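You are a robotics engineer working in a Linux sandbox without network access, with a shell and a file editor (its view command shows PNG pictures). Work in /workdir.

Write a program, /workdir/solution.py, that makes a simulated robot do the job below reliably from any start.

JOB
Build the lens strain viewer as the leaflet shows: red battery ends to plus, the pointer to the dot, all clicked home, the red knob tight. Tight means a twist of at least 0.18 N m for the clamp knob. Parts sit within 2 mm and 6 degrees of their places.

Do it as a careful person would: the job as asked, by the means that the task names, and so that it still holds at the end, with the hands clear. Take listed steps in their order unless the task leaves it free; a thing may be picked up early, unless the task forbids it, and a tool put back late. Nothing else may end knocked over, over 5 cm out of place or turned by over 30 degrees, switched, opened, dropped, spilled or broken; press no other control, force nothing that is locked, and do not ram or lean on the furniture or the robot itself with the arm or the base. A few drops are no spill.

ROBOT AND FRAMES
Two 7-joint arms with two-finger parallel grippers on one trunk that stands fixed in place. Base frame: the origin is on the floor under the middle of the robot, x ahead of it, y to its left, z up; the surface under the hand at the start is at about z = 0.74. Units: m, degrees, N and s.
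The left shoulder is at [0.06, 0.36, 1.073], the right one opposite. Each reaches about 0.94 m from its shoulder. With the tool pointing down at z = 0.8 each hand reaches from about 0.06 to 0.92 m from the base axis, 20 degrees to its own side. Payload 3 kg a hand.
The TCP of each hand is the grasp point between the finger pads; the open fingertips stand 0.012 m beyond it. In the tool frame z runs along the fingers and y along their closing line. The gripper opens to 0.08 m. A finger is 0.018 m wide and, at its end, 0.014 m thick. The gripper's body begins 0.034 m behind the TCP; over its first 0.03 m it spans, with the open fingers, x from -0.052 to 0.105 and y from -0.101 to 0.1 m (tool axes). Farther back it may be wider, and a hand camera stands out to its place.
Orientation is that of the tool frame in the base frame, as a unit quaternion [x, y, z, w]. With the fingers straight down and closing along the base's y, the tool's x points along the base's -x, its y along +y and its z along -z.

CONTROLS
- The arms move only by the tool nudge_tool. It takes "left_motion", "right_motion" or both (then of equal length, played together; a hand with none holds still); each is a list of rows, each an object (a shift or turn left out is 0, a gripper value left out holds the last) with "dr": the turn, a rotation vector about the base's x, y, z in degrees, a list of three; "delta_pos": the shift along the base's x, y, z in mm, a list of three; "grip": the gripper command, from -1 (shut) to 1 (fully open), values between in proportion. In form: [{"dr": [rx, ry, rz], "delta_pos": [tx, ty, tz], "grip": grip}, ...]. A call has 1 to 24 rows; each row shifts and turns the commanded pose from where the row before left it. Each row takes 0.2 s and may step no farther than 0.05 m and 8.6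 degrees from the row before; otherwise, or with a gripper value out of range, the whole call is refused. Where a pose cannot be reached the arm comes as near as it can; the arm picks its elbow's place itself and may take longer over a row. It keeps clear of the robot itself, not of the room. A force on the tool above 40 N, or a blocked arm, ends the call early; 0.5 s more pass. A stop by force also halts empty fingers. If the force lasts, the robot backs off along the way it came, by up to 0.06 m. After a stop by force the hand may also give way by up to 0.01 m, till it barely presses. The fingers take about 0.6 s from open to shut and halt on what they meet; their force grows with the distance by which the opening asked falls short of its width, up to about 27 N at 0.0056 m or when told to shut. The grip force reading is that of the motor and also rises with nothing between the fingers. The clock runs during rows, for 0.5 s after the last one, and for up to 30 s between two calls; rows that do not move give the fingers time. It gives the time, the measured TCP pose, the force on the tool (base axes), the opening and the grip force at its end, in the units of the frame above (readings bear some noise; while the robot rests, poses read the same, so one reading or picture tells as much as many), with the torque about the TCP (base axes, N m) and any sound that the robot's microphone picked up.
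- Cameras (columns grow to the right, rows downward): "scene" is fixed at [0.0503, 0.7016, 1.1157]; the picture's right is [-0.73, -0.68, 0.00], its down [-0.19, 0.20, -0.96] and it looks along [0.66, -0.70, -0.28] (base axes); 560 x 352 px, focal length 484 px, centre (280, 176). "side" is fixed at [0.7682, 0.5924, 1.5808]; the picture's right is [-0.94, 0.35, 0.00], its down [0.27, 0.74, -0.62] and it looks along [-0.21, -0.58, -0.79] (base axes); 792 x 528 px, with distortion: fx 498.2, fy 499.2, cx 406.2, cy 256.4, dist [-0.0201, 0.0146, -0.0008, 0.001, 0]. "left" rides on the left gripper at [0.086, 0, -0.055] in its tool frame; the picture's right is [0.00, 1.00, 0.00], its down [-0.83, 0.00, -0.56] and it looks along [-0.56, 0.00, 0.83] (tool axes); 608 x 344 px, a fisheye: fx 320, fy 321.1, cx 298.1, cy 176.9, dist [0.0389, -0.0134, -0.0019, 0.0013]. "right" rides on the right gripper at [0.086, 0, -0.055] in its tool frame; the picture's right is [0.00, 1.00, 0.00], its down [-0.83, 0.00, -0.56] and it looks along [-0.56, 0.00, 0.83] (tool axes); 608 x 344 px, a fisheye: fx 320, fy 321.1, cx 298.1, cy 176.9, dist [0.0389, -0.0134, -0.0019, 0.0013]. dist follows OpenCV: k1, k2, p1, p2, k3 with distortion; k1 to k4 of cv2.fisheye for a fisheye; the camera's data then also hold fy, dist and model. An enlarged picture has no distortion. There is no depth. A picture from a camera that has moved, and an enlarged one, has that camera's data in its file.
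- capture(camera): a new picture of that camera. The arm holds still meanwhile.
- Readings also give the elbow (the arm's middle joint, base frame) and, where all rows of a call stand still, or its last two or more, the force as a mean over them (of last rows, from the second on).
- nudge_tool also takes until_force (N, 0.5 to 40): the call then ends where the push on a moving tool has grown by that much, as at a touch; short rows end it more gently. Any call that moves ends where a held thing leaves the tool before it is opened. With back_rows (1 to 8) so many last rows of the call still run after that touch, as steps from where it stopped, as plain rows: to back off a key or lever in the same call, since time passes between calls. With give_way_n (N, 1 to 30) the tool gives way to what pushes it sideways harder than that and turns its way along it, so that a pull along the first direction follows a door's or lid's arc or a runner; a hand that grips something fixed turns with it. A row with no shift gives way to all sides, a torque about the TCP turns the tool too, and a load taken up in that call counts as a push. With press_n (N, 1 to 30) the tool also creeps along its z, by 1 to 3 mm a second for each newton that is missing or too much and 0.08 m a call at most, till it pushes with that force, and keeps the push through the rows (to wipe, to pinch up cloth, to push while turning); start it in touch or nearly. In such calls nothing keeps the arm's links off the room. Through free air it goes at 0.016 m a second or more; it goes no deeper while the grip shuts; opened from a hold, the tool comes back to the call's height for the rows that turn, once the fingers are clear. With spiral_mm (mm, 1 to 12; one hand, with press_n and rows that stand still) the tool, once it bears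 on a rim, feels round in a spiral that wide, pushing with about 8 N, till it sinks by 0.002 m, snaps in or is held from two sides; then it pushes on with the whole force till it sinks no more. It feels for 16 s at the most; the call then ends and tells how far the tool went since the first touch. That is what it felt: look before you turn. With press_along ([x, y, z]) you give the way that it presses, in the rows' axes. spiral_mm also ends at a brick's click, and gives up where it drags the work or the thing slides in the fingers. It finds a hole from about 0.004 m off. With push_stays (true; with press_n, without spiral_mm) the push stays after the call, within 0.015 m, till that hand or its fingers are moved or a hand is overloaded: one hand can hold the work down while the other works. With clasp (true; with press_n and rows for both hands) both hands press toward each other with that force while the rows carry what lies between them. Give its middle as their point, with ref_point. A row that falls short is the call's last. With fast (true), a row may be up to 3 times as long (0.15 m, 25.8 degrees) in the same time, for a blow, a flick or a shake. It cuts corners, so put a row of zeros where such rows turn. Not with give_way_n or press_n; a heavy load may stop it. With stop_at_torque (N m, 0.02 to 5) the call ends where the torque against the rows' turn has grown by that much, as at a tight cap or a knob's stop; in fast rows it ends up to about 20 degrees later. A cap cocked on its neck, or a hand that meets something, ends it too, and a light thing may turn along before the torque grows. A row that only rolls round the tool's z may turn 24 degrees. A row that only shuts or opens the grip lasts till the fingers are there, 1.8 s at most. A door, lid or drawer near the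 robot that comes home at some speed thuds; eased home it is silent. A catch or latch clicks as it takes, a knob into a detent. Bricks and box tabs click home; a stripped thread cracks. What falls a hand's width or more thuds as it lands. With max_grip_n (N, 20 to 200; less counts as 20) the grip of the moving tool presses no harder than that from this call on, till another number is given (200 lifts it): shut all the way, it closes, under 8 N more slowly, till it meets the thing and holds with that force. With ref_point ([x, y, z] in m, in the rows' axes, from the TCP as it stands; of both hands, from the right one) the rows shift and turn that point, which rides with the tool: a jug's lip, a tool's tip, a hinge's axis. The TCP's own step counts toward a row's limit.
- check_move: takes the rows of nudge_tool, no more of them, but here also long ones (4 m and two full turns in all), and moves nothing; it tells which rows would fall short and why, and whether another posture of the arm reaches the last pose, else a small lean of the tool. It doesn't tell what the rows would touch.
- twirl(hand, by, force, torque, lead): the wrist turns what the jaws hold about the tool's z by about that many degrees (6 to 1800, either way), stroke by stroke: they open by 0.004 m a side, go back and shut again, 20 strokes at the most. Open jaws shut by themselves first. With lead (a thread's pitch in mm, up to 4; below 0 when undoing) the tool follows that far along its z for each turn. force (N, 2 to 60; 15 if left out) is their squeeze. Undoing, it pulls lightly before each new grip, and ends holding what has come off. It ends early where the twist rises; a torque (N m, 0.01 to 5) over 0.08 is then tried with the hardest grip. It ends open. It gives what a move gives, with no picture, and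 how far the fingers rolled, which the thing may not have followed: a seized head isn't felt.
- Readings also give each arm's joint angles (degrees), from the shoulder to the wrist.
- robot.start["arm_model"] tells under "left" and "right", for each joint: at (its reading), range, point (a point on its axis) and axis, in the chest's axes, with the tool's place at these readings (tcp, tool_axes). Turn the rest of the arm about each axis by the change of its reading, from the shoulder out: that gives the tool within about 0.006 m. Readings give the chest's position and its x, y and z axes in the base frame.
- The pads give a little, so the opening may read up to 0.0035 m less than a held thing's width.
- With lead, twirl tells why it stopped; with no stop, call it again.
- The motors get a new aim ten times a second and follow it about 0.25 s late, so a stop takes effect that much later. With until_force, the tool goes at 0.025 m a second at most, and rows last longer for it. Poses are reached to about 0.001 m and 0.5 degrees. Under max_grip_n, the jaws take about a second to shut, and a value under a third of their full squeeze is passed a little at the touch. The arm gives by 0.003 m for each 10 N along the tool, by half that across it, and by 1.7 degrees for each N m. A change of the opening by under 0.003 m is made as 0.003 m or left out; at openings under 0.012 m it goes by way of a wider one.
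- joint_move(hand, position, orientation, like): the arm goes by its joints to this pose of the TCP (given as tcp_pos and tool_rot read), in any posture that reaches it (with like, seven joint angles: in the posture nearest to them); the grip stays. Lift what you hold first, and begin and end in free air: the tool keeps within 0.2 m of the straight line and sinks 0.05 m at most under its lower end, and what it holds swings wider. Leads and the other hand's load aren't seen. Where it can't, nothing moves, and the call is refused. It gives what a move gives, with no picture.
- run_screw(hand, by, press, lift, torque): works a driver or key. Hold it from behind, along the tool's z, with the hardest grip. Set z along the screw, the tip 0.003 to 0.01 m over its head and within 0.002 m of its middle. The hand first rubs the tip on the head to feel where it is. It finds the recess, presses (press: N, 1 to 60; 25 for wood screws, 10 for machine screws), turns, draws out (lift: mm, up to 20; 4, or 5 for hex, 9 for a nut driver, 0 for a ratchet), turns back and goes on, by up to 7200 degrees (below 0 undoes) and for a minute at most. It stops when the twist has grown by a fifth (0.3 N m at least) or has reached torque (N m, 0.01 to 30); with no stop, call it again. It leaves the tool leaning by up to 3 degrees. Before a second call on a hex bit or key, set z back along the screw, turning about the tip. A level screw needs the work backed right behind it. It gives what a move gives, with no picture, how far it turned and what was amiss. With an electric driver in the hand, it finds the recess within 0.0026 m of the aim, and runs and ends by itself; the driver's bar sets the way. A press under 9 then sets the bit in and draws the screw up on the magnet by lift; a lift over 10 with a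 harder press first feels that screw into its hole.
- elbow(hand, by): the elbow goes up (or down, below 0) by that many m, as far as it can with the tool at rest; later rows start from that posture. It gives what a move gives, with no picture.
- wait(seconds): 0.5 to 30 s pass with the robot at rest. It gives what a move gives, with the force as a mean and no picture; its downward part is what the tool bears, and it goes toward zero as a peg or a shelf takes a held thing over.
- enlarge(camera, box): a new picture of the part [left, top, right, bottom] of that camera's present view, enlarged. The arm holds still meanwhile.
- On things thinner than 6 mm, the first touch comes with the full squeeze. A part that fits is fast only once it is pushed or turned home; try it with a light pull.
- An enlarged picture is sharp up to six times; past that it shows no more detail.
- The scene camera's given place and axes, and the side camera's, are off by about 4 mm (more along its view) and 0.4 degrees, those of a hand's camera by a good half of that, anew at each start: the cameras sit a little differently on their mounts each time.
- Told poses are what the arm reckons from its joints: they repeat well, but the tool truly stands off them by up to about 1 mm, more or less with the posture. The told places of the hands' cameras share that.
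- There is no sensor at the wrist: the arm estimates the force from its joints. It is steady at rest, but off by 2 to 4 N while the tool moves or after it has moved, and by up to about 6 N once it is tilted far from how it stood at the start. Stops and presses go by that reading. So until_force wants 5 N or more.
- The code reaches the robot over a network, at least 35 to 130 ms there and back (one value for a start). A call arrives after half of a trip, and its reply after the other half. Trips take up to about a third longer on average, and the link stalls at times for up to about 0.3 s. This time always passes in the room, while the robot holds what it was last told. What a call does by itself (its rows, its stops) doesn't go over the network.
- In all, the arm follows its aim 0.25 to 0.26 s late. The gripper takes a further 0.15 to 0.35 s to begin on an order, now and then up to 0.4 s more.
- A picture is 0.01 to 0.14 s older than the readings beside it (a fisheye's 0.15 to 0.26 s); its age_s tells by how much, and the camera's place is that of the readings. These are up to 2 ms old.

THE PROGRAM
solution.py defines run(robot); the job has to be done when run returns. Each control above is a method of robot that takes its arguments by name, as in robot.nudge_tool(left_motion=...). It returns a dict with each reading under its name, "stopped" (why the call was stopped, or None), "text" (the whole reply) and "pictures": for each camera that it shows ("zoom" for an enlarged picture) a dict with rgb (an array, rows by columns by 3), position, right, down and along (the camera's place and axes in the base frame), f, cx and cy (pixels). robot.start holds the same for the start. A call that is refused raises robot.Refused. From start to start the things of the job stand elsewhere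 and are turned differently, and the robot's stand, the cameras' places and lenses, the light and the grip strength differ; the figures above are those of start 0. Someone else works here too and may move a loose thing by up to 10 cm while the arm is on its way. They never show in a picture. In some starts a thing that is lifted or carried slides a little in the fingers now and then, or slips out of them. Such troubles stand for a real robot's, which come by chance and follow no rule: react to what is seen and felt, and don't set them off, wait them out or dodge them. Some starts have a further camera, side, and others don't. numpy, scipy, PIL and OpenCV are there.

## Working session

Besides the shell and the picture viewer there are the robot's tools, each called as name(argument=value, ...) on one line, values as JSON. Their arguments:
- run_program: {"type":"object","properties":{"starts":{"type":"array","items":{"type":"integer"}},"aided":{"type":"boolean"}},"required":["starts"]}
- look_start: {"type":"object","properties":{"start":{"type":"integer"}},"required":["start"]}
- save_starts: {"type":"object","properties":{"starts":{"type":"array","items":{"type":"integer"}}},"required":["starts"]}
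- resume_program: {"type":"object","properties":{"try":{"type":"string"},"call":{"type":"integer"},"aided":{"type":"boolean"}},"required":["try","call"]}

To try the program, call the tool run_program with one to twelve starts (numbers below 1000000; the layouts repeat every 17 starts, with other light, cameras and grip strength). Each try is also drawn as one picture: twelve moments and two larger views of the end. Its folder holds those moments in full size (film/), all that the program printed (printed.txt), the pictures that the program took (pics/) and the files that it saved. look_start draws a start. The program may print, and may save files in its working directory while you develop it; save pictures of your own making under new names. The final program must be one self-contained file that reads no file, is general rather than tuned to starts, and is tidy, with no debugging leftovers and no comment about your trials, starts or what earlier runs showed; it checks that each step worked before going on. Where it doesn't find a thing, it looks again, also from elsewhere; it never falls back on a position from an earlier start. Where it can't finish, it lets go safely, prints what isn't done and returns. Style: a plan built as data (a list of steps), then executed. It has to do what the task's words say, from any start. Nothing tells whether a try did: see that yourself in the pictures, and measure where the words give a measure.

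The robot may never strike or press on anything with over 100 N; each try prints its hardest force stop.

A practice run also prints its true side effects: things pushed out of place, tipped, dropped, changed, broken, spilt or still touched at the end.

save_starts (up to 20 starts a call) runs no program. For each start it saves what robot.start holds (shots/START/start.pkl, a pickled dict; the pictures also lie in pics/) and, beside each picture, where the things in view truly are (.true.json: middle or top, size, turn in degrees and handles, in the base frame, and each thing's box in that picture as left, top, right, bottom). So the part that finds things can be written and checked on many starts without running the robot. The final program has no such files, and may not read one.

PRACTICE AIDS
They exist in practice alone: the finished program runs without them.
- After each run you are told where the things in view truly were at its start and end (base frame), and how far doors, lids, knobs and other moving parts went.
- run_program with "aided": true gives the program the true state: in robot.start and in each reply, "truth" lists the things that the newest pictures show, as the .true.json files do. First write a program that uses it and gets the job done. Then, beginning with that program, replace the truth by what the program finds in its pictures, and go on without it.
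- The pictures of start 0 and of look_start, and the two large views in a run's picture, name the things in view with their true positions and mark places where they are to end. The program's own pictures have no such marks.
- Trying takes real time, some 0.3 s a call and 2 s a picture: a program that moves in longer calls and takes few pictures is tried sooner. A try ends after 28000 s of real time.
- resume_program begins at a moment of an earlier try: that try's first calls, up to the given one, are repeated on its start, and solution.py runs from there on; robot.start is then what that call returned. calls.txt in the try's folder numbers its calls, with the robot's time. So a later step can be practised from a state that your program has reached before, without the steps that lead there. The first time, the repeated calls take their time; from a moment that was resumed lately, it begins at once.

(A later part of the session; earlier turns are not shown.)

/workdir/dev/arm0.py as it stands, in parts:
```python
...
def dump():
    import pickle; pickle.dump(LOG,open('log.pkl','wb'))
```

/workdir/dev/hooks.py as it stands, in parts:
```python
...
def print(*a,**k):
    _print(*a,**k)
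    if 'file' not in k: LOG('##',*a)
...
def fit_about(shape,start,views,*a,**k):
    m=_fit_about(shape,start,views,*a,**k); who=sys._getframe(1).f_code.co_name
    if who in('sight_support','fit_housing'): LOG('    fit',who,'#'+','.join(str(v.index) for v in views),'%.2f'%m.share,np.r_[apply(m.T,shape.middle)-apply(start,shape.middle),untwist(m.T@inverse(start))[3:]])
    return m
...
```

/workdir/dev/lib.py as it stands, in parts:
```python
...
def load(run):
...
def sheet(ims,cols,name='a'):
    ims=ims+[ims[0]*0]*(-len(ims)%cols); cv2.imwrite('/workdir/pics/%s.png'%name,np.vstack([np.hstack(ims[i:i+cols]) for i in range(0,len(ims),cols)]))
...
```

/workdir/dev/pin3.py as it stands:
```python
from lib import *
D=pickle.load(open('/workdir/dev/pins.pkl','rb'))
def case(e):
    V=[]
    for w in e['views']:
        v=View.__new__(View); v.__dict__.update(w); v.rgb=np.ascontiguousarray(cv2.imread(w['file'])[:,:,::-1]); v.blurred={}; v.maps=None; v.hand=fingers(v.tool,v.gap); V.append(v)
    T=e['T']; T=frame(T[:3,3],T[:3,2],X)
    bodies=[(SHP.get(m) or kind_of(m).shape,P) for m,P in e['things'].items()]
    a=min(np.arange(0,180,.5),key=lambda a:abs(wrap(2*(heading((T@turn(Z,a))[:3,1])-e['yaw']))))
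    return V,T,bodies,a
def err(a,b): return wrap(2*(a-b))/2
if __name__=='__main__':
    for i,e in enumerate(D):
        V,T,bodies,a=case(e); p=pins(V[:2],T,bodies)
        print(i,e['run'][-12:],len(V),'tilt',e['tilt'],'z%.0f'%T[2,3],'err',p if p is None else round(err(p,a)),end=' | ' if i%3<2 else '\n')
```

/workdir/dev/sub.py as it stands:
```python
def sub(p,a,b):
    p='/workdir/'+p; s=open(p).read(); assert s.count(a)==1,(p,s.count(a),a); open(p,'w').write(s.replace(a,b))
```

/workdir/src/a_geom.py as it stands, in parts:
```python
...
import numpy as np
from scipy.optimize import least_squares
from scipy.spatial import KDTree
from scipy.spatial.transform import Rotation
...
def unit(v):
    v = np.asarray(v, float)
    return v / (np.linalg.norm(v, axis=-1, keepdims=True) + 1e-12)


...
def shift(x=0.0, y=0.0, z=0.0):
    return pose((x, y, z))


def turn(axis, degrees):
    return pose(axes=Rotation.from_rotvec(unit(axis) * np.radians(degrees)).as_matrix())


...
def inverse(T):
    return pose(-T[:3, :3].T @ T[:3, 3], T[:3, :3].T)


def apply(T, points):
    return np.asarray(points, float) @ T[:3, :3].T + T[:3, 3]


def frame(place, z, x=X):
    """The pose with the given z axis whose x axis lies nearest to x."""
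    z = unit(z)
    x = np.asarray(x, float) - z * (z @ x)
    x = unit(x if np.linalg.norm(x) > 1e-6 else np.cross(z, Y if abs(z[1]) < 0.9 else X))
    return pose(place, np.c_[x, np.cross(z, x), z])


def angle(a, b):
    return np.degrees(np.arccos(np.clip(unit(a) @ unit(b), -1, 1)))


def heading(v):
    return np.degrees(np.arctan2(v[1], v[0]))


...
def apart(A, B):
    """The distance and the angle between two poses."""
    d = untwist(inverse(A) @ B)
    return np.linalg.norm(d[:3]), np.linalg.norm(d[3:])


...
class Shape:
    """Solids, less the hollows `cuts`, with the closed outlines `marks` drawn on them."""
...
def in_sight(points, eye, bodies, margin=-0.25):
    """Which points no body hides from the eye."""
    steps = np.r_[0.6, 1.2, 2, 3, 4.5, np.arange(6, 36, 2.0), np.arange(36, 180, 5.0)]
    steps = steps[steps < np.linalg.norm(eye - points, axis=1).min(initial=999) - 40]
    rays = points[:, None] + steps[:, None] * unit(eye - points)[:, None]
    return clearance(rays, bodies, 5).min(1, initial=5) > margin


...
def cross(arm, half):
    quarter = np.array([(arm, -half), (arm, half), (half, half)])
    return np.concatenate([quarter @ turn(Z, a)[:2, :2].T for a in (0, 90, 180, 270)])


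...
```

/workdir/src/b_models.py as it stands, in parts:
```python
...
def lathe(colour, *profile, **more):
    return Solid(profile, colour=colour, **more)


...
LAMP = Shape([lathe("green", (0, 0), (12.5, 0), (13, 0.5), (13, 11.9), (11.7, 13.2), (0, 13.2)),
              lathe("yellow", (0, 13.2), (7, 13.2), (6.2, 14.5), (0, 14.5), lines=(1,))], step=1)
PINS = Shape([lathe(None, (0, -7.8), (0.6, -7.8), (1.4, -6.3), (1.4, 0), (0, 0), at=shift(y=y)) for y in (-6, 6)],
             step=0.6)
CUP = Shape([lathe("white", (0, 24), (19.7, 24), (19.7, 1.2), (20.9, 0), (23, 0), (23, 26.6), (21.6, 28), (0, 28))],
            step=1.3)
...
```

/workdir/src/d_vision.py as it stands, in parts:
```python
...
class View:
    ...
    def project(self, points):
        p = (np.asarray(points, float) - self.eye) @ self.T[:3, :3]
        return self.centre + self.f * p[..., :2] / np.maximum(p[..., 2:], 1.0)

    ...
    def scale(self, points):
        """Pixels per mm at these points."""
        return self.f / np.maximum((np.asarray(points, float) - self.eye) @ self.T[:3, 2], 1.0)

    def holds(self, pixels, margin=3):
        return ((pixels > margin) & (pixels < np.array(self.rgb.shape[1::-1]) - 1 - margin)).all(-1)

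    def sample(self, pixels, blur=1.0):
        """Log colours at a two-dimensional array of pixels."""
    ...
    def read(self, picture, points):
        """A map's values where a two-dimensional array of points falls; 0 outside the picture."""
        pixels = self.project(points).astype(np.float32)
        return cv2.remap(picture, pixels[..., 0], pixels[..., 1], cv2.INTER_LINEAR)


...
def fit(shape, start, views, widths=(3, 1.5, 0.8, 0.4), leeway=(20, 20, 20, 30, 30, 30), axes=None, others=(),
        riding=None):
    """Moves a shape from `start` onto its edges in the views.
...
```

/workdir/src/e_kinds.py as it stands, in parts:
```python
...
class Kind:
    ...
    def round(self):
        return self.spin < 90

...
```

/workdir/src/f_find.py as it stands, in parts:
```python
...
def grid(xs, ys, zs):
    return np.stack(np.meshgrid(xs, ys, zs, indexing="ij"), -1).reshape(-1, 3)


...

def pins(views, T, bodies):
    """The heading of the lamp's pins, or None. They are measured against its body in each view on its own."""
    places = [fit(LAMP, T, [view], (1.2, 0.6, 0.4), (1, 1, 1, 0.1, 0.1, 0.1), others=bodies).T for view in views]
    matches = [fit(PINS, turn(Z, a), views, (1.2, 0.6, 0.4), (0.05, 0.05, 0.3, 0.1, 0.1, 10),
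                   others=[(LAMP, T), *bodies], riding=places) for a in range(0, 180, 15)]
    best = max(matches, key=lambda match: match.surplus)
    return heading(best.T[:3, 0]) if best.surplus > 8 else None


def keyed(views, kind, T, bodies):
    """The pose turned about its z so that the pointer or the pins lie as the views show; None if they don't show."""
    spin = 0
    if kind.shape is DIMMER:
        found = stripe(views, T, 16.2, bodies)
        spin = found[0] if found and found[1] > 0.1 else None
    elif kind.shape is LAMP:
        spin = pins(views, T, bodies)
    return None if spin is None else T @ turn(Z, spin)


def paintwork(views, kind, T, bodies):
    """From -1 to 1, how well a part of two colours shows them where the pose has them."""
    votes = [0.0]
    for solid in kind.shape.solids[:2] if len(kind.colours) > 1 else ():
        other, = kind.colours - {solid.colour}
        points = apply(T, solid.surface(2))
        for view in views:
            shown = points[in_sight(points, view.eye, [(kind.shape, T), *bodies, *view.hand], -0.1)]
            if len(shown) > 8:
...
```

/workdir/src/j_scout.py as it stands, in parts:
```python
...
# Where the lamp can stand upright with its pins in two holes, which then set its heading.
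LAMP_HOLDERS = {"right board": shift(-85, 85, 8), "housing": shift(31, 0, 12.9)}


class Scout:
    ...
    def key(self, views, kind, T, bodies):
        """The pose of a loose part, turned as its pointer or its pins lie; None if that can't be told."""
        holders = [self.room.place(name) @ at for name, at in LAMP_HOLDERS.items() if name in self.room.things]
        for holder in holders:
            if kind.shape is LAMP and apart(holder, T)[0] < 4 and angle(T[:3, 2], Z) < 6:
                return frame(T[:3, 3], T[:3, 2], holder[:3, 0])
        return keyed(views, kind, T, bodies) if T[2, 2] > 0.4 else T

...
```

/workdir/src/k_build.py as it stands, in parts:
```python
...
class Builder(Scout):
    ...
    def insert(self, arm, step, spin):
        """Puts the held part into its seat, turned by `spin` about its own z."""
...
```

```bash
cd /workdir/dev && grep -n -A16 "^def in_sight" ../src/*.py | cut -d- -f3- | head -24; cat > pin4.py <<'E'
from pin3 import *
import os
# cache: per case, per view: samples [heading, depth, across, rgb] and visibility
H=np.arange(0,360,2.); DEP=np.arange(0.5,10.1,0.5); AC=np.arange(-3,3.01,0.2)
out=[]
for i,e in enumerate(D):
    V,T,bodies,a=case(e); per=[]
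    for v in V:
        place=fit(LAMP,T,[v],(1.2,0.6,0.4),(1,1,1,0.1,0.1,0.1),others=bodies).T
        P=np.stack([apply(place@turn(Z,h),grid([0],[6],-DEP)) for h in H])
        ac=unit(np.cross(place[:3,2],P-v.eye))
        vis=in_sight(P.reshape(-1,3),v.eye,[(LAMP,place),*bodies,*v.hand]).reshape(P.shape[:2])
        Q=P[:,:,None]+AC[:,None]*ac[:,:,None]
        S=v.sample(v.project(Q.reshape(len(H),-1,3)),1.0).reshape(len(H),len(DEP),len(AC),3)
        per.append(dict(S=S.astype(np.float32),vis=vis,scale=v.scale(place[:3,3]),P=P,eye=v.eye,place=place))
    out.append(dict(per=per,a=a,run=e['run'],tilt=e['tilt'],T=T))
pickle.dump(out,open('/tmp/pinS.pkl','wb'))
E
python pin4.py; cat > pin5.py <<'E'
import pickle,numpy as np,cv2,itertools
from scipy.ndimage import gaussian_filter1d as g1
C=pickle.load(open('/tmp/pinS.pkl','rb'))
H=np.arange(0,360,2.); DEP=np.arange(0.5,10.1,0.5); AC=np.arange(-3,3.01,0.2)
def wrap(a): return (a+180)%360-180
def curve(p,thr=.08,mode='min',w=2,top=2,low=-1,tol=0,n=13):
    S=p['S'][:,:n]; vis=p['vis'][:,:n].astype(float); c=15
    def step(k):
        d=(S[:,:,k+w]-S[:,:,k-w])*vis[...,None]
        d=g1(d,2,axis=1,mode='constant')/(g1(vis,2,axis=1,mode='constant')[...,None]+1e-6)
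        return np.linalg.norm(d,axis=-1)
    l=np.max([step(c-7+t) for t in range(-tol,tol+1)],0); r=np.max([step(c+7+t) for t in range(-tol,tol+1)],0)
    s={'min':np.minimum(l,r),'geo':np.sqrt(l*r),'mean':(l+r)/2}[mode]
    ev=(np.clip(np.log(s/thr+1e-6),low,top)*vis).sum(1)*.5
    return ev[:90]+ev[90:]
def judge(c,**k):
    s=g1(sum(curve(p,**k) for p in c['per'][:2]),1,mode='wrap'); b=s.argmax()
    far=np.abs(wrap(2*(H[:90]-H[b])))>30
    return wrap(2*(H[b]-c['a']))/2,s[b],s[b]-s[far].max()
if __name__=='__main__':
    print([round(p['scale'],1) for p in C[0]['per']])
    for mode,thr,w,top in itertools.product(('min','geo'),(.04,.08,.15),(1,2,3),(1.5,3)):
        R=np.array([judge(c,mode=mode,thr=thr,w=w,top=top) for c in C]); bad=np.abs(R[:,0])>10
        m=R[bad,2].max() if bad.any() else 0
        print(mode,thr,w,top,'bad',bad.sum(),'worst margin %.1f'%m,'kept',(R[:,2]>m).sum(),'rms %.1f'%np.sqrt((R[~bad,0]**2).mean()))
E
python pin5.py
```

```text
    """Which points no body hides from the eye."""
    steps = np.r_[0.6, 1.2, 2, 3, 4.5, np.arange(6, 36, 2.0), np.arange(36, 180, 5.0)]
    steps = steps[steps < np.linalg.norm(eye - points, axis=1).min(initial=999) - 40]
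    rays = points[:, None] + steps[:, None] * unit(eye - points)[:, None]
    return clearance(rays, bodies, 5).min(1, initial=5) > margin


def mark(corners, x, y, z):
    return np.c_[np.array(corners, float), np.zeros(len(corners))] + (x, y, z)


def bar(half_x, half_y):
    return [(-half_x, -half_y), (half_x, -half_y), (half_x, half_y), (-half_x, half_y)]


def cross(arm, half):
[np.float64(7.4), np.float64(7.4)]
min 0.04 1 1.5 bad 13 worst margin 1.5 kept 61 rms 2.6
min 0.04 1 3 bad 12 worst margin 3.2 kept 45 rms 2.7
min 0.04 2 1.5 bad 18 worst margin 2.2 kept 40 rms 3.5
min 0.04 2 3 bad 17 worst margin 3.4 kept 46 rms 3.2
min 0.04 3 1.5 bad 25 worst margin 2.7 kept 18 rms 4.2
min 0.04 3 3 bad 19 worst margin 2.7 kept 43 rms 3.3
min 0.08 1 1.5 bad 13 worst margin 2.4 kept 51 rms 2.7
min 0.08 1 3 bad 14 worst margin 2.4 kept 52 rms 2.7
min 0.08 2 1.5 bad 15 worst margin 1.8 kept 54 rms 3.4
min 0.08 2 3 bad 16 worst margin 3.4 kept 46 rms 3.1
min 0.08 3 1.5 bad 18 worst margin 2.5 kept 41 rms 3.7
min 0.08 3 3 bad 18 worst margin 2.6 kept 46 rms 3.2
min 0.15 1 1.5 bad 18 worst margin 2.0 kept 49 rms 2.8
min 0.15 1 3 bad 18 worst margin 2.5 kept 46 rms 2.7
min 0.15 2 1.5 bad 17 worst margin 2.1 kept 56 rms 3.3
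min 0.15 2 3 bad 17 worst margin 2.1 kept 56 rms 3.1
min 0.15 3 1.5 bad 17 worst margin 2.5 kept 45 rms 3.7
min 0.15 3 3 bad 17 worst margin 2.5 kept 48 rms 3.3
geo 0.04 1 1.5 bad 14 worst margin 3.4 kept 32 rms 3.0
geo 0.04 1 3 bad 13 worst margin 3.0 kept 44 rms 2.5
geo 0.04 2 1.5 bad 31 worst margin 3.3 kept 9 rms 3.6
geo 0.04 2 3 bad 17 worst margin 3.4 kept 41 rms 3.1
geo 0.04 3 1.5 bad 47 worst margin 2.3 kept 3 rms 4.0
geo 0.04 3 3 bad 25 worst margin 7.9 kept 9 rms 3.4
geo 0.08 1 1.5 bad 12 worst margin 2.1 kept 58 rms 2.9
geo 0.08 1 3 bad 12 worst margin 2.9 kept 47 rms 2.5
geo 0.08 2 1.5 bad 17 worst margin 2.8 kept 36 rms 3.6
geo 0.08 2 3 bad 13 worst margin 4.4 kept 35 rms 3.1
geo 0.08 3 1.5 bad 27 worst margin 4.0 kept 15 rms 3.6
geo 0.08 3 3 bad 20 worst margin 3.3 kept 36 rms 3.4
geo 0.15 1 1.5 bad 12 worst margin 2.3 kept 48 rms 2.6
geo 0.15 1 3 bad 13 worst margin 2.3 kept 49 rms 2.6
geo 0.15 2 1.5 bad 13 worst margin 3.2 kept 37 rms 3.3
geo 0.15 2 3 bad 13 worst margin 4.6 kept 31 rms 3.0
geo 0.15 3 1.5 bad 18 worst margin 6.3 kept 11 rms 3.8
geo 0.15 3 3 bad 17 worst margin 3.4 kept 33 rms 3.5
```

```bash
cd /workdir/dev && cat > pin6.py <<'E'
from pin3 import *
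import pin5
ims=[]
for i,c in enumerate(pin5.C):
    r=pin5.judge(c,mode='geo',thr=.08,w=1,top=1.5)
    if abs(r[0])>8:
        print(i,c['run'],c['tilt'],np.round(r,1),len(c['per']),[int(p['vis'][:,:13].sum()/180*2) for p in c['per']])
        V,T,bodies,a=case(D[i])
        for v,p in list(zip(V,c['per']))[:2]:
            im=(255*(v.rgb[:,:,::-1]/255.)**(1/1.5)).astype(np.uint8)
            for y in(-6,6):
                for z in(-7.8,): cv2.circle(im,tuple(v.project(apply(p['place']@turn(Z,a),(0,y,z))).round().astype(int).tolist()),2,(255,0,255),-1)
            u=v.project(p['place'][:3,3]).round().astype(int); im=cv2.getRectSubPix(im,(230,230),(float(u[0]),float(u[1])))
            cv2.putText(im,str(i),(3,16),0,.6,(0,0,255),2); ims.append(im)
sheet(ims,6,'a')
E
python pin6.py
```

```text
5 033_start65 0 [-56.   0.   0.] 3 [0, 0, 5]
20 036_start98 0 [-10.   0.   0.] 2 [0, 0]
22 037_start105 32 [-9.  31.9  9.1] 2 [26, 24]
26 037_start115 0 [-10.   0.   0.] 2 [0, 0]
41 046_start142 32 [-30.5   3.1   1.1] 4 [4, 0, 0, 16]
46 046_start144 1 [54.   0.5  1.6] 2 [5, 9]
50 047_start140 3 [-22.    0.9   0.1] 2 [3, 4]
56 040_start200 0 [-32.   -4.8   0.2] 2 [8, 7]
59 044_start206 0 [11.   0.1  0.6] 2 [4, 2]
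61 044_start209 0 [-84.    0.5   0.7] 2 [3, 8]
62 044_start210 32 [-16.5   7.9   2.1] 2 [26, 7]
66 048_start217 0 [-84.   -5.4   0.8] 2 [9, 8]
71 053_start226 0 [44.   2.6  0.4] 2 [5, 9]
76 057_start234 0 [-30.   -5.5   0.1] 2 [8, 8]
81 059_start244 32 [47.5  5.5  0.9] 2 [26, 7]
```

View /workdir/pics/a.png

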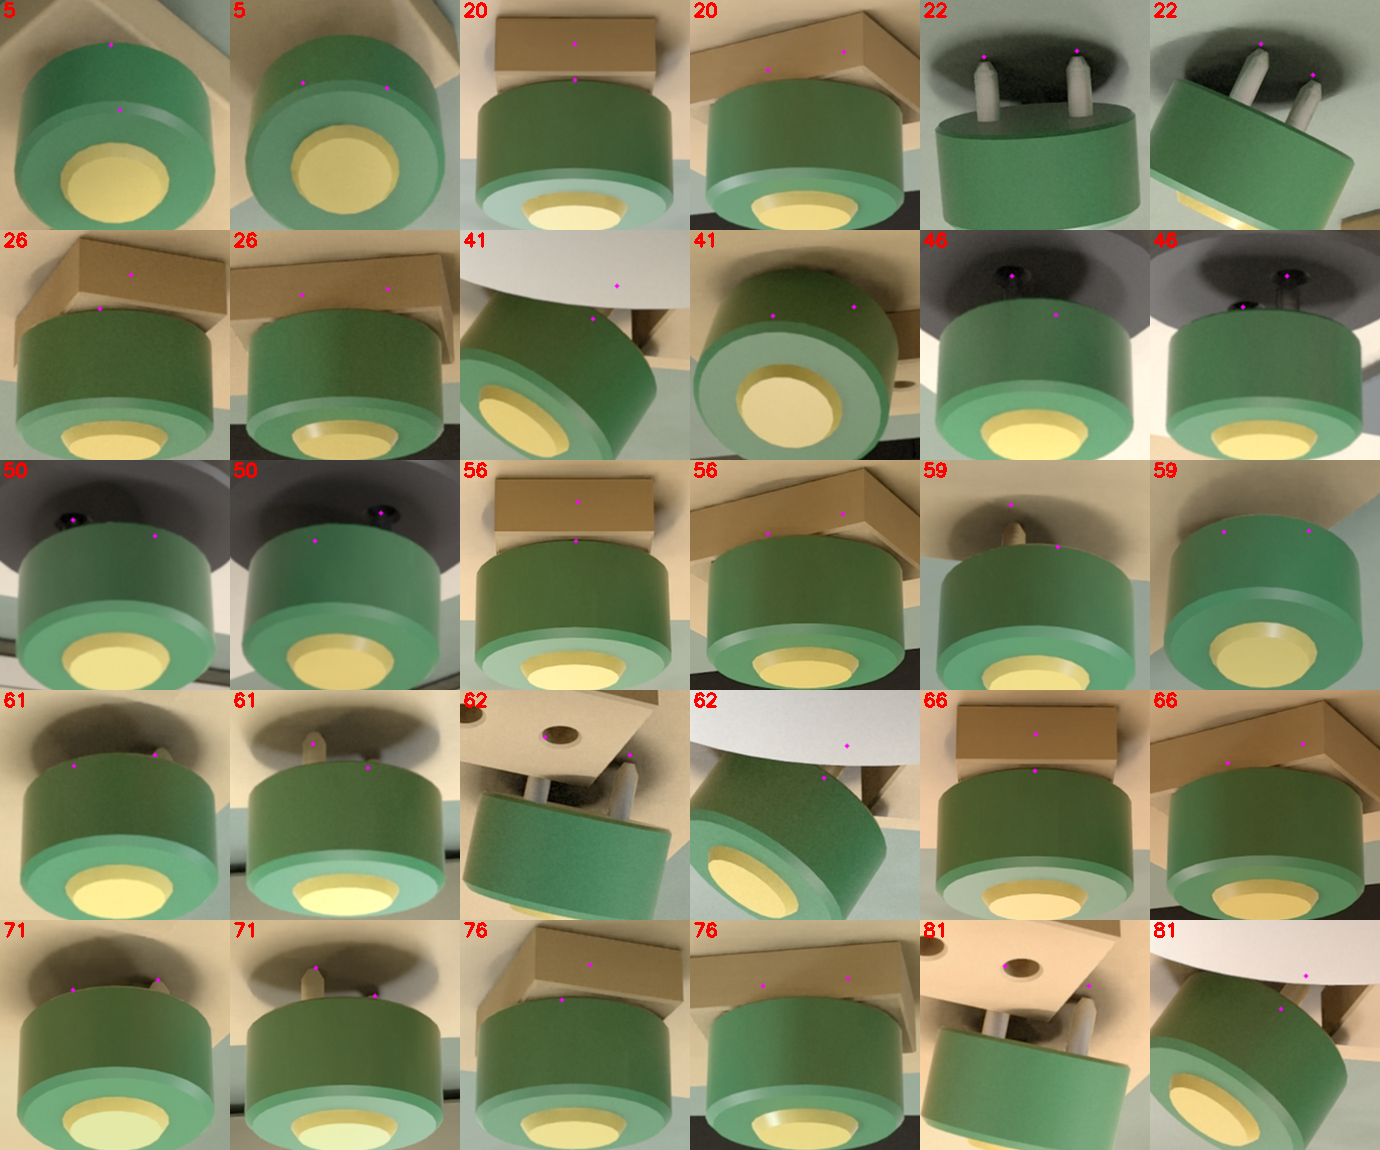

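```bash
cd /workdir/dev && cat > pin7.py <<'E'
"""gives the clean-run cases a calibration: each view is shifted so that the body fits at the common pose"""
from pin3 import *
for e in D:
    if e['things'] or e.get('fixed'): continue
    V,T,bodies,a=case(e)
    if e['tilt']==0: T=shift(*T[:3,3]); e['T']=T
    for v,w in zip(V,e['views']):
        m=fit_about(LAMP,T,[v],2,.93,(4,2.5,1.5,.8,.4),(4,4,4,.1,.1,.1))
        w['T']=T@inverse(m.T)@w['T']
    e['fixed']=True
pickle.dump(D,open('/workdir/dev/pins.pkl','wb'))
E
python pin7.py && python pin4.py && cat > pin8.py <<'E'
from pin3 import *
import pin5
for i,(e,c) in enumerate(zip(D,pin5.C)):
    V,T,bodies,a=case(e); p=pins(V[:2],T,bodies); tilt=angle(T[:3,2],Z)
    r=pin5.judge(c,mode='geo',thr=.08,w=1,top=1.5)
    lv='level %.0f (tilt %.0f)'%(err(heading(T[2,:2]),a),tilt) if tilt>15 else ''
    lay=int(e['run'].split('start')[-1])%17 if 'start' in e['run'] else -1
    print('%2d L%-2d old %4s new %3.0f s%5.1f m%4.1f %-20s'%(i,lay,p if p is None else round(err(p,a)),*r,lv),end='| ' if i%2==0 else '\n')
E
python pin8.py
```

```text
 0 L15 old    5 new   1 s  1.5 m 2.8                     |  1 L0  old   -1 new   0 s  6.3 m 1.2 level -1 (tilt 33)  
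 2 L2  old None new   1 s  0.6 m 0.6 level 0 (tilt 32)   |  3 L0  old    1 new  -1 s  5.6 m 4.3                     
 4 L2  old None new   1 s  3.8 m 1.2                     |  5 L14 old None new -56 s  0.0 m 0.0                     
 6 L4  old   -1 new   1 s  8.5 m 6.3                     |  7 L5  old   -2 new  -2 s  3.4 m 3.2                     
 8 L6  old   61 new   8 s 12.0 m 4.0 level -0 (tilt 32)  |  9 L7  old    2 new   0 s  7.8 m 2.4 level -0 (tilt 33)  
10 L0  old    1 new   1 s 34.5 m15.6 level -1 (tilt 33)  | 11 L8  old   -1 new   0 s 10.0 m 4.4 level -1 (tilt 33)  
12 L9  old    1 new   1 s  4.9 m 5.3                     | 13 L11 old    0 new   2 s  6.3 m 5.1                     
14 L12 old    2 new   0 s  7.7 m 6.7                     | 15 L16 old    1 new   1 s 33.4 m17.1 level -1 (tilt 32)  
16 L16 old    1 new   1 s 19.3 m10.2 level 1 (tilt 32)   | 17 L1  old   -2 new  -3 s 31.0 m10.3 level -2 (tilt 33)  
18 L5  old    0 new   0 s  4.0 m 2.5                     | 19 L10 old   -1 new  -0 s 34.3 m14.0 level -0 (tilt 32)  
20 L13 old None new -10 s  0.0 m 0.0                     | 21 L1  old    2 new   2 s 23.1 m 8.3 level 1 (tilt 32)   
22 L3  old   10 new  -9 s 31.9 m 9.1 level 2 (tilt 29)   | 23 L5  old    5 new   2 s  4.3 m 3.5                     
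24 L8  old    0 new   0 s 10.9 m 2.5 level 0 (tilt 33)   | 25 L10 old    0 new  -2 s 34.4 m14.6 level -0 (tilt 33)  
26 L13 old None new -10 s  0.0 m 0.0                     | 27 L0  old    1 new   2 s  4.2 m 1.7 level -1 (tilt 32)  
28 L2  old    0 new  -1 s  7.7 m 4.9                     | 29 L4  old    0 new   1 s  7.7 m 6.1                     
30 L4  old   -2 new   0 s 34.1 m17.4 level -0 (tilt 32)  | 31 L6  old    0 new  -0 s 13.7 m 3.2 level -1 (tilt 32)  
32 L9  old    0 new   1 s  5.7 m 6.2                     | 33 L11 old None new  -0 s  1.2 m 0.6 level -1 (tilt 32)  
34 L14 old    4 new  -2 s  2.0 m 2.1                     | 35 L4  old   -1 new   1 s  7.0 m 5.0                     
36 L4  old    0 new   2 s  0.8 m 1.8                     | 37 L4  old   -1 new  -1 s  9.5 m 6.2                     
38 L5  old    1 new   2 s  2.7 m 2.4                     | 39 L5  old    0 new   0 s  8.6 m 4.3                     
40 L5  old    9 new   1 s  0.7 m 2.2                     | 41 L6  old None new -30 s  3.1 m 1.1 level 1 (tilt 33)   
42 L6  old    1 new   0 s  1.4 m 1.8                     | 43 L7  old    2 new  -0 s 29.4 m 9.7 level 0 (tilt 32)   
44 L7  old    0 new  -2 s  2.3 m 2.2                     | 45 L8  old   -1 new  -0 s 10.0 m 4.5 level -1 (tilt 33)  
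46 L8  old   -2 new  54 s  0.5 m 1.6                     | 47 L9  old   -1 new  -1 s  5.7 m 5.0                     
48 L9  old    1 new  -4 s  1.2 m 2.2                     | 49 L4  old   -2 new  -1 s  6.6 m 4.5                     
50 L4  old    0 new -22 s  0.9 m 0.1                     | 51 L5  old    3 new   0 s  4.4 m 3.6                     
52 L5  old    2 new   2 s  6.9 m 4.1                     | 53 L8  old   -1 new   0 s 10.3 m 3.7 level -1 (tilt 33)  
54 L8  old    0 new   2 s  1.7 m 2.8                     | 55 L1  old    1 new  -0 s 32.7 m11.1 level 2 (tilt 32)   
56 L13 old None new -88 s -5.5 m 0.3                     | 57 L14 old    1 new  -2 s  6.1 m 3.9                     
58 L15 old   -1 new   1 s  9.5 m 2.8                     | 59 L2  old  -30 new  -1 s  2.5 m 0.5                     
60 L4  old   -2 new   1 s  8.1 m 5.5                     | 61 L5  old    0 new   0 s  2.9 m 2.2                     
62 L6  old  -25 new   4 s 11.4 m 4.2 level 1 (tilt 34)   | 63 L9  old    0 new  -1 s  3.8 m 4.5                     
64 L11 old    2 new   0 s  8.3 m 5.0                     | 65 L12 old   -1 new   0 s  7.8 m 6.6                     
66 L13 old None new -84 s -6.1 m 0.2                     | 67 L14 old    1 new   0 s  8.8 m 8.8                     
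68 L15 old    0 new   3 s  4.7 m 6.6                     | 69 L2  old  -30 new   1 s  3.9 m 2.4                     
70 L4  old   -2 new   1 s  0.3 m 4.4                     | 71 L5  old    0 new   0 s  4.4 m 2.9                     
72 L6  old  -28 new   6 s 13.9 m 3.5 level 2 (tilt 31)   | 73 L9  old    0 new  -1 s  5.0 m 5.6                     
74 L11 old None new   2 s  1.8 m 3.0                     | 75 L12 old  -34 new   2 s  4.4 m 1.6                     
76 L13 old None new -56 s -6.0 m 0.1                     | 77 L14 old    0 new   0 s  5.5 m 3.5                     
78 L2  old  -30 new   1 s  3.2 m 0.9                     | 79 L4  old   -2 new   1 s  7.7 m 6.2                     
80 L5  old   -1 new  -2 s  2.7 m 2.7                     | 81 L6  old  -28 new   2 s 11.7 m 0.9 level -0 (tilt 32)  
82 L-1 old  -65 new  -2 s 32.3 m19.0 level -0 (tilt 34)  | 
```

```bash
cd /workdir && grep -n "PINS" src/*.py; (cd dev && python ti.py lamp 035 036 037 039 046 047 > /tmp/ti_old.txt 2>&1); python - <<'E'
import sys; sys.path.insert(0,'dev')
from sub import sub
s=open('src/f_find.py').read()
old=s[s.index('def pins('):s.index('def keyed(')]
new='''def pins(views, T, bodies):
    """The heading of the lamp's pins, or None if none stands out. Each view measures them against the lamp's body.

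    A place under the lamp counts for a pin where both its edges show, and against one where they should but don't.
    """
    def smooth(along_pin):
        return gaussian_filter1d(along_pin * 1.0, 2, axis=1, mode="constant")

    def edge(view, points, across, shown):
        rise = view.sample(view.project(points + 0.2 * across)) - view.sample(view.project(points - 0.2 * across))
        return np.linalg.norm(smooth(rise * shown[..., None]), axis=2) / (smooth(shown) + 1e-6)

    headings, votes = np.arange(0, 360, 2.0), 0
    axes = np.stack([apply(turn(Z, a), PIN_AXIS) for a in headings])
    for view in views:
        place = fit(LAMP, T, [view], (1.2, 0.6, 0.4), (1, 1, 1, 0.1, 0.1, 0.1), others=bodies).T
        points = apply(place, axes)
        shown = view.holds(view.project(points))
        shown[shown] = in_sight(points[shown], view.eye, [(LAMP, place), *bodies, *view.hand])
        across = unit(np.cross(place[:3, 2], points - view.eye))
        left, right = (edge(view, points + side * PIN_RADIUS * across, across, shown) for side in (-1, 1))
        votes = votes + (np.clip(np.log(np.sqrt(left * right) / 0.08 + 1e-6), -1, 1.5) * shown).sum(1)
    votes = gaussian_filter1d(votes.reshape(2, -1).sum(0), 1, mode="wrap")
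    rivals = np.roll(votes, -votes.argmax())[8:-7]
    return headings[votes.argmax()] if votes.max() > rivals.max(initial=0) + 3 else None


'''
sub('src/f_find.py',old,new)
sub('src/b_models.py','''PINS = Shape([lathe(None, (0, -7.8), (0.6, -7.8), (1.4, -6.3), (1.4, 0), (0, 0), at=shift(y=y)) for y in (-6, 6)],
             step=0.6)
''','''PIN_AXIS, PIN_RADIUS = np.array([(0, 6, z) for z in np.arange(-6.5, 0, 0.5)]), 1.4  # one of the lamp's two pins
''')
sub('src/a_geom.py','from scipy.optimize import least_squares\n','from scipy.ndimage import gaussian_filter1d\nfrom scipy.optimize import least_squares\n')
sub('src/j_scout.py','''"housing": shift(31, 0, 12.9)}
''','''"housing": shift(31, 0, 12.9)}
LAMP_LEAN = 32  # its tilt when it rests on its rim and on both pins, which then lie level with each other
''')
sub('src/j_scout.py','''        holders = [self.room.place(name) @ at for name, at in LAMP_HOLDERS.items() if name in self.room.things]
        for holder in holders:
            if kind.shape is LAMP and apart(holder, T)[0] < 4 and angle(T[:3, 2], Z) < 6:
                return frame(T[:3, 3], T[:3, 2], holder[:3, 0])
''','''        if kind.shape is LAMP:
            tilt = angle(T[:3, 2], Z)
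            for holder in (self.room.place(name) @ at for name, at in LAMP_HOLDERS.items() if name in self.room.things):
                if apart(holder, T)[0] < 4 and tilt < 6:
                    return frame(T[:3, 3], T[:3, 2], holder[:3, 0])
            if abs(tilt - LAMP_LEAN) < 4.5:
                return T @ turn(Z, heading(T[2, :2]))
''')
E
grep -n "PINS" src/*.py; awk 'length>120' src/*.py; cd dev; cat > pin9.py <<'E'
from pin3 import *
import time
t0=time.time()
for i,e in enumerate(D):
    V,T,bodies,a=case(e); p=[pins(V[:n],T,bodies) for n in range(2,len(V)+1)]
    print('%d t%d %s'%(i,e['tilt'],[q if q is None else round(err(q,a)) for q in p]),end=' | ' if i%7<6 else '\n')
print(time.time()-t0)
E
python pin9.py; python ti.py lamp 035 036 037 039 046 047 > /tmp/ti_new.txt 2>&1; wc -l /tmp/ti_old.txt /tmp/ti_new.txt; diff <(sed 's/ [0-9]*s / /' /tmp/ti_old.txt) <(sed 's/ [0-9]*s / /' /tmp/ti_new.txt) | head -40
```

```text
src/b_models.py:59:PINS = Shape([lathe(None, (0, -7.8), (0.6, -7.8), (1.4, -6.3), (1.4, 0), (0, 0), at=shift(y=y)) for y in (-6, 6)],
src/f_find.py:169:    matches = [fit(PINS, turn(Z, a), views, (1.2, 0.6, 0.4), (0.05, 0.05, 0.3, 0.1, 0.1, 10),
0 t0 [1] | 1 t32 [None] | 2 t32 [None, None, -1] | 3 t0 [-1] | 4 t0 [None, 1] | 5 t0 [None, 0] | 6 t0 [1]
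7 t0 [-2] | 8 t32 [8] | 9 t32 [0] | 10 t32 [1] | 11 t32 [0] | 12 t0 [1] | 13 t0 [2]
14 t0 [0] | 15 t32 [1] | 16 t32 [1] | 17 t32 [-3] | 18 t0 [0] | 19 t32 [0] | 20 t0 [None]
21 t32 [2] | 22 t32 [-9] | 23 t0 [2] | 24 t32 [0] | 25 t32 [-2] | 26 t0 [None] | 27 t32 [2]
28 t0 [-1] | 29 t0 [1] | 30 t32 [0] | 31 t32 [0] | 32 t0 [1] | 33 t32 [None] | 34 t0 [-2]
35 t0 [1] | 36 t1 [None] | 37 t7 [-1] | 38 t0 [2] | 39 t2 [0] | 40 t6 [None] | 41 t32 [None, None, None]
42 t1 [None] | 43 t32 [0] | 44 t3 [-2] | 45 t32 [0] | 46 t1 [None] | 47 t0 [-1] | 48 t2 [None]
49 t0 [-1] | 50 t3 [None] | 51 t0 [0] | 52 t1 [2] | 53 t32 [0] | 54 t1 [2] | 55 t32 [0]
56 t0 [None] | 57 t0 [-2] | 58 t0 [1] | 59 t0 [None] | 60 t0 [1] | 61 t0 [0] | 62 t32 [4]
63 t0 [-1] | 64 t0 [0] | 65 t0 [0] | 66 t0 [None] | 67 t0 [0] | 68 t0 [3] | 69 t0 [1]
70 t0 [None] | 71 t0 [0] | 72 t32 [6] | 73 t0 [-1] | 74 t0 [2] | 75 t0 [2] | 76 t0 [None]
77 t0 [0] | 78 t0 [None] | 79 t0 [1] | 80 t0 [-2] | 81 t32 [None] | 82 t33 [-2] | 21.206798553466797
   82 /tmp/ti_old.txt
   82 /tmp/ti_new.txt
  164 total
```

```bash
cd /workdir && cat src/[a-y]_*.py > solution.py && awk 'length>120' solution.py | wc -l && python -c "import solution; print('ok')" && cp solution.py dev/old/solution_060.py && (python -m pyflakes solution.py 2>/dev/null; true)
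```

```text
0
ok
```

run_program(starts=[261,257,250,247,248,249])

```text
start 261: the program ran to its end; ended at 1062 s after 599 calls; force stops 0; side effects: none; picture: runs/060_start261/film.png
truly, at the start (base frame, m): diffuser cup middle [0.524, -0.209, 0.766], turned -120.0 degrees; teal filter ring middle [0.491, -0.329, 0.758], turned 85.0 degrees; filter arm middle [0.657, 0.412, 0.771], turned -83.0 degrees; yellow filter ring middle [0.713, -0.174, 0.757], turned -49.0 degrees; eyepiece middle [0.6, -0.32, 0.766], turned -87.0 degrees; battery middle [0.54, 0.376, 0.759], turned 134.0 degrees; battery middle [0.79, 0.368, 0.747], turned -48.0 degrees; battery cover middle [0.514, 0.236, 0.761], turned 172.0 degrees; lamp module middle [0.514, -0.122, 0.762], turned -93.0 degrees; square column middle [0.666, 0.29, 0.821], turned -83.0 degrees; clamp knob middle [0.64, -0.256, 0.759], turned -125.0 degrees; dimmer knob middle [0.59, -0.084, 0.752], turned -3.0 degrees; right strain viewer parts board middle [0.575, -0.226, 0.75], turned -93.0 degrees; left strain viewer parts board middle [0.588, 0.361, 0.755], turned -83.0 degrees; viewer housing middle [0.629, 0.055, 0.764], turned -90.0 degrees; strain viewer leaflet middle [0.919, 0.011, 0.873], turned -97.0 degrees
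truly, at the end (base frame, m): diffuser cup middle [0.659, 0.056, 0.792], turned -120.0 degrees; teal filter ring middle [0.659, 0.056, 0.804], turned 84.0 degrees; filter arm middle [0.659, 0.083, 0.87], turned -90.0 degrees; yellow filter ring middle [0.659, 0.057, 0.87], turned 3.0 degrees; eyepiece middle [0.659, 0.057, 0.886], turned -86.0 degrees; battery middle [0.591, 0.085, 0.767], turned -90.0 degrees; battery middle [0.591, 0.027, 0.766], turned -90.0 degrees; battery cover middle [0.591, 0.056, 0.783], turned 90.0 degrees; lamp module middle [0.659, 0.056, 0.79], turned -90.0 degrees; square column middle [0.659, 0.124, 0.829], turned 0.0 degrees; clamp knob middle [0.659, 0.124, 0.89], turned -122.0 degrees; dimmer knob middle [0.661, -0.01, 0.786], turned -90.0 degrees
battery 1: built in
battery 2: built in
cover: built in
dimmer knob: built in
lamp: built in
diffuser cup: built in
teal ring: built in
column: built in
filter arm: built in
clamp knob: built in
yellow ring: built in
eyepiece: built in

start 257: the program ran to its end; ended at 990 s after 558 calls; force stops 0; side effects: none; picture: runs/060_start257/film.png
truly, at the start (base frame, m): diffuser cup middle [0.484, -0.28, 0.766], turned -83.0 degrees; teal filter ring middle [0.684, -0.302, 0.758], turned 110.0 degrees; filter arm middle [0.629, 0.385, 0.771], turned -81.0 degrees; yellow filter ring middle [0.466, -0.152, 0.758], turned -170.0 degrees; eyepiece middle [0.559, -0.331, 0.766], turned -139.0 degrees; battery middle [0.468, 0.324, 0.759], turned -6.0 degrees; battery middle [0.502, 0.216, 0.759], turned 44.0 degrees; battery cover middle [0.528, 0.452, 0.761], turned 84.0 degrees; lamp module middle [0.72, -0.161, 0.763], turned -149.0 degrees; square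 column middle [0.642, 0.264, 0.821], turned -81.0 degrees; clamp knob middle [0.638, -0.119, 0.759], turned -112.0 degrees; dimmer knob middle [0.543, -0.122, 0.76], turned 76.0 degrees; left strain viewer parts board middle [0.561, 0.332, 0.755], turned -81.0 degrees; viewer housing middle [0.629, 0.055, 0.764], turned -90.0 degrees; right strain viewer parts board middle [0.588, -0.221, 0.75], turned -101.0 degrees; strain viewer leaflet middle [0.915, 0.104, 0.873], turned -72.0 degrees
truly, at the end (base frame, m): diffuser cup middle [0.66, 0.056, 0.792], turned -76.0 degrees; teal filter ring middle [0.66, 0.056, 0.804], turned 109.0 degrees; filter arm middle [0.659, 0.083, 0.87], turned -90.0 degrees; yellow filter ring middle [0.66, 0.056, 0.87], turned 66.0 degrees; eyepiece middle [0.659, 0.057, 0.886], turned -139.0 degrees; battery middle [0.591, 0.084, 0.766], turned -90.0 degrees; battery middle [0.591, 0.027, 0.766], turned -90.0 degrees; battery cover middle [0.591, 0.055, 0.783], turned 90.0 degrees; lamp module middle [0.659, 0.055, 0.79], turned -90.0 degrees; square column middle [0.659, 0.123, 0.829], turned -90.0 degrees; clamp knob middle [0.659, 0.123, 0.89], turned -109.0 degrees; dimmer knob middle [0.661, -0.011, 0.786], turned -90.0 degrees
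battery 1: built in
battery 2: built in
cover: built in
dimmer knob: built in
lamp: built in
diffuser cup: built in
teal ring: built in
column: built in
filter arm: built in
clamp knob: built in
yellow ring: built in
eyepiece: built in

start 250: the program ran to its end; ended at 1055 s after 615 calls; force stops 0; side effects: none; picture: runs/060_start250/film.png
truly, at the start (base frame, m): diffuser cup middle [0.586, -0.086, 0.762], turned 61.0 degrees; teal filter ring middle [0.648, -0.248, 0.758], turned 133.0 degrees; filter arm middle [0.609, 0.368, 0.771], turned -102.0 degrees; yellow filter ring middle [0.546, -0.18, 0.761], turned -90.0 degrees; eyepiece middle [0.409, -0.268, 0.76], turned -22.0 degrees; battery middle [0.442, 0.435, 0.759], turned 14.0 degrees; battery middle [0.456, 0.237, 0.759], turned -52.0 degrees; battery cover middle [0.523, 0.395, 0.761], turned -102.0 degrees; lamp module middle [0.478, -0.249, 0.763], turned -116.0 degrees; square column middle [0.579, 0.25, 0.821], turned -102.0 degrees; clamp knob middle [0.685, -0.156, 0.75], turned 39.0 degrees; dimmer knob middle [0.432, -0.183, 0.76], turned -72.0 degrees; right strain viewer parts board middle [0.549, -0.225, 0.75], turned -90.0 degrees; viewer housing middle [0.579, 0.055, 0.764], turned -90.0 degrees; left strain viewer parts board middle [0.527, 0.343, 0.755], turned -102.0 degrees; strain viewer leaflet middle [0.897, 0.053, 0.873], turned -74.0 degrees
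truly, at the end (base frame, m): diffuser cup middle [0.609, 0.055, 0.792], turned 81.0 degrees; teal filter ring middle [0.61, 0.055, 0.804], turned 98.0 degrees; filter arm middle [0.609, 0.082, 0.87], turned -90.0 degrees; yellow filter ring middle [0.61, 0.056, 0.87], turned -93.0 degrees; eyepiece middle [0.609, 0.056, 0.886], turned 26.0 degrees; battery middle [0.541, 0.084, 0.766], turned -90.0 degrees; battery middle [0.541, 0.026, 0.766], turned -90.0 degrees; battery cover middle [0.541, 0.055, 0.783], turned -90.0 degrees; lamp module middle [0.609, 0.055, 0.79], turned -90.0 degrees; square column middle [0.609, 0.123, 0.829], turned -90.0 degrees; clamp knob middle [0.609, 0.123, 0.89], turned 84.0 degrees; dimmer knob middle [0.611, -0.011, 0.786], turned -90.0 degrees
battery 1: built in
battery 2: built in
cover: built in
dimmer knob: built in
lamp: built in
diffuser cup: built in
teal ring: built in
column: built in
filter arm: built in
clamp knob: built in
yellow ring: built in
eyepiece: built in

start 247: the program ran to its end; ended at 984 s after 564 calls; force stops 0; side effects: none; picture: runs/060_start247/film.png
truly, at the start (base frame, m): diffuser cup middle [0.436, -0.214, 0.766], turned -91.0 degrees; teal filter ring middle [0.454, -0.339, 0.758], turned -135.0 degrees; filter arm middle [0.617, 0.314, 0.771], turned -92.0 degrees; yellow filter ring middle [0.55, -0.387, 0.758], turned -177.0 degrees; eyepiece middle [0.576, -0.187, 0.766], turned -7.0 degrees; battery middle [0.421, 0.364, 0.759], turned 147.0 degrees; battery middle [0.516, 0.182, 0.759], turned -178.0 degrees; battery cover middle [0.526, 0.273, 0.761], turned -101.0 degrees; lamp module middle [0.654, -0.35, 0.763], turned 135.0 degrees; square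 column middle [0.608, 0.192, 0.821], turned -92.0 degrees; clamp knob middle [0.502, -0.193, 0.759], turned 171.0 degrees; dimmer knob middle [0.651, -0.213, 0.76], turned -105.0 degrees; right strain viewer parts board middle [0.55, -0.254, 0.75], turned -91.0 degrees; left strain viewer parts board middle [0.541, 0.274, 0.755], turned -92.0 degrees; viewer housing middle [0.579, 0.005, 0.764], turned -90.0 degrees
truly, at the end (base frame, m): diffuser cup middle [0.608, 0.007, 0.792], turned -90.0 degrees; teal filter ring middle [0.609, 0.007, 0.804], turned -144.0 degrees; filter arm middle [0.608, 0.034, 0.87], turned -90.0 degrees; yellow filter ring middle [0.608, 0.006, 0.87], turned 140.0 degrees; eyepiece middle [0.608, 0.006, 0.886], turned -6.0 degrees; battery middle [0.54, -0.022, 0.767], turned -91.0 degrees; battery middle [0.54, 0.035, 0.766], turned -90.0 degrees; battery cover middle [0.54, 0.007, 0.783], turned -90.0 degrees; lamp module middle [0.608, 0.006, 0.79], turned 90.0 degrees; square column middle [0.608, 0.075, 0.829], turned -90.0 degrees; clamp knob middle [0.608, 0.075, 0.89], turned -156.0 degrees; dimmer knob middle [0.61, -0.059, 0.786], turned -90.0 degrees
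battery 1: built in
battery 2: built in
cover: built in
dimmer knob: built in
lamp: built in
diffuser cup: built in
teal ring: it is no longer where it was
teal ring: built in
column: built in
filter arm: built in
clamp knob: built in
yellow ring: built in
eyepiece: built in

start 248: the program ran to its end; ended at 1110 s after 635 calls; force stops 0; side effects: none; picture: runs/060_start248/film.png
truly, at the start (base frame, m): diffuser cup middle [0.358, -0.37, 0.76], turned 88.0 degrees; teal filter ring middle [0.38, -0.442, 0.758], turned 70.0 degrees; filter arm middle [0.561, 0.255, 0.771], turned -92.0 degrees; yellow filter ring middle [0.621, -0.404, 0.761], turned 4.0 degrees; eyepiece middle [0.521, -0.413, 0.766], turned -16.0 degrees; battery middle [0.378, 0.18, 0.759], turned 43.0 degrees; battery middle [0.461, 0.093, 0.759], turned 147.0 degrees; battery cover middle [0.472, 0.266, 0.761], turned -92.0 degrees; lamp module middle [0.487, -0.199, 0.753], turned 31.0 degrees; square column middle [0.553, 0.134, 0.821], turned -92.0 degrees; clamp knob middle [0.405, -0.242, 0.75], turned 4.0 degrees; dimmer knob middle [0.485, -0.504, 0.76], turned 60.0 degrees; right strain viewer parts board middle [0.503, -0.381, 0.75], turned -91.0 degrees; viewer housing middle [0.529, -0.095, 0.764], turned -90.0 degrees; left strain viewer parts board middle [0.485, 0.216, 0.755], turned -92.0 degrees
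truly, at the end (base frame, m): diffuser cup middle [0.559, -0.094, 0.792], turned 131.0 degrees; teal filter ring middle [0.56, -0.094, 0.804], turned 68.0 degrees; filter arm middle [0.559, -0.067, 0.87], turned -90.0 degrees; yellow filter ring middle [0.56, -0.094, 0.87], turned 4.0 degrees; eyepiece middle [0.56, -0.094, 0.886], turned -15.0 degrees; battery middle [0.491, -0.066, 0.766], turned -90.0 degrees; battery middle [0.491, -0.123, 0.767], turned -90.0 degrees; battery cover middle [0.491, -0.094, 0.783], turned -90.0 degrees; lamp module middle [0.559, -0.095, 0.79], turned -90.0 degrees; square column middle [0.559, -0.026, 0.829], turned -90.0 degrees; clamp knob middle [0.559, -0.026, 0.89], turned -39.0 degrees; dimmer knob middle [0.561, -0.16, 0.786], turned -91.0 degrees
battery 1: built in
battery 2: built in
cover: built in
dimmer knob: built in
lamp: built in
diffuser cup: built in
teal ring: built in
column: built in
filter arm: built in
clamp knob: built in
yellow ring: built in
eyepiece: built in

start 249: the program ran to its end; ended at 1070 s after 613 calls; force stops 0; side effects: none; picture: runs/060_start249/film.png
truly, at the start (base frame, m): diffuser cup middle [0.637, -0.206, 0.766], turned -147.0 degrees; teal filter ring middle [0.541, -0.228, 0.758], turned 174.0 degrees; filter arm middle [0.64, 0.332, 0.771], turned -84.0 degrees; yellow filter ring middle [0.683, -0.327, 0.761], turned -122.0 degrees; eyepiece middle [0.534, -0.379, 0.766], turned -163.0 degrees; battery middle [0.541, 0.386, 0.759], turned 9.0 degrees; battery middle [0.703, 0.159, 0.755], turned -95.0 degrees; battery cover middle [0.48, 0.171, 0.761], turned 173.0 degrees; lamp module middle [0.572, -0.161, 0.763], turned -162.0 degrees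; square column middle [0.647, 0.21, 0.821], turned -84.0 degrees; clamp knob middle [0.721, -0.206, 0.759], turned -175.0 degrees; dimmer knob middle [0.647, -0.407, 0.752], turned 178.0 degrees; left strain viewer parts board middle [0.57, 0.283, 0.755], turned -84.0 degrees; right strain viewer parts board middle [0.611, -0.269, 0.75], turned -92.0 degrees; viewer housing middle [0.629, 0.005, 0.764], turned -90.0 degrees
truly, at the end (base frame, m): diffuser cup middle [0.66, 0.006, 0.792], turned -149.0 degrees; teal filter ring middle [0.66, 0.007, 0.804], turned 159.0 degrees; filter arm middle [0.659, 0.033, 0.87], turned -90.0 degrees; yellow filter ring middle [0.659, 0.006, 0.87], turned -125.0 degrees; eyepiece middle [0.659, 0.006, 0.886], turned -142.0 degrees; battery middle [0.591, -0.023, 0.766], turned -90.0 degrees; battery middle [0.591, 0.035, 0.767], turned -90.0 degrees; battery cover middle [0.591, 0.006, 0.783], turned 90.0 degrees; lamp module middle [0.659, 0.006, 0.79], turned -90.0 degrees; square column middle [0.659, 0.074, 0.829], turned 0.0 degrees; clamp knob middle [0.659, 0.074, 0.89], turned -157.0 degrees; dimmer knob middle [0.661, -0.06, 0.786], turned -90.0 degrees
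battery 1: built in
battery 2: built in
cover: built in
dimmer knob: built in
lamp: built in
diffuser cup: built in
teal ring: built in
column: built in
filter arm: built in
clamp knob: built in
yellow ring: built in
eyepiece: the right arm was stopped: stopped (right hand): the held thing left the tool; the commanded pose is now the measured one
eyepiece: built in
```

```bash
cd /workdir && cmp solution.py dev/old/solution_060.py && echo same
```

```text
same
```

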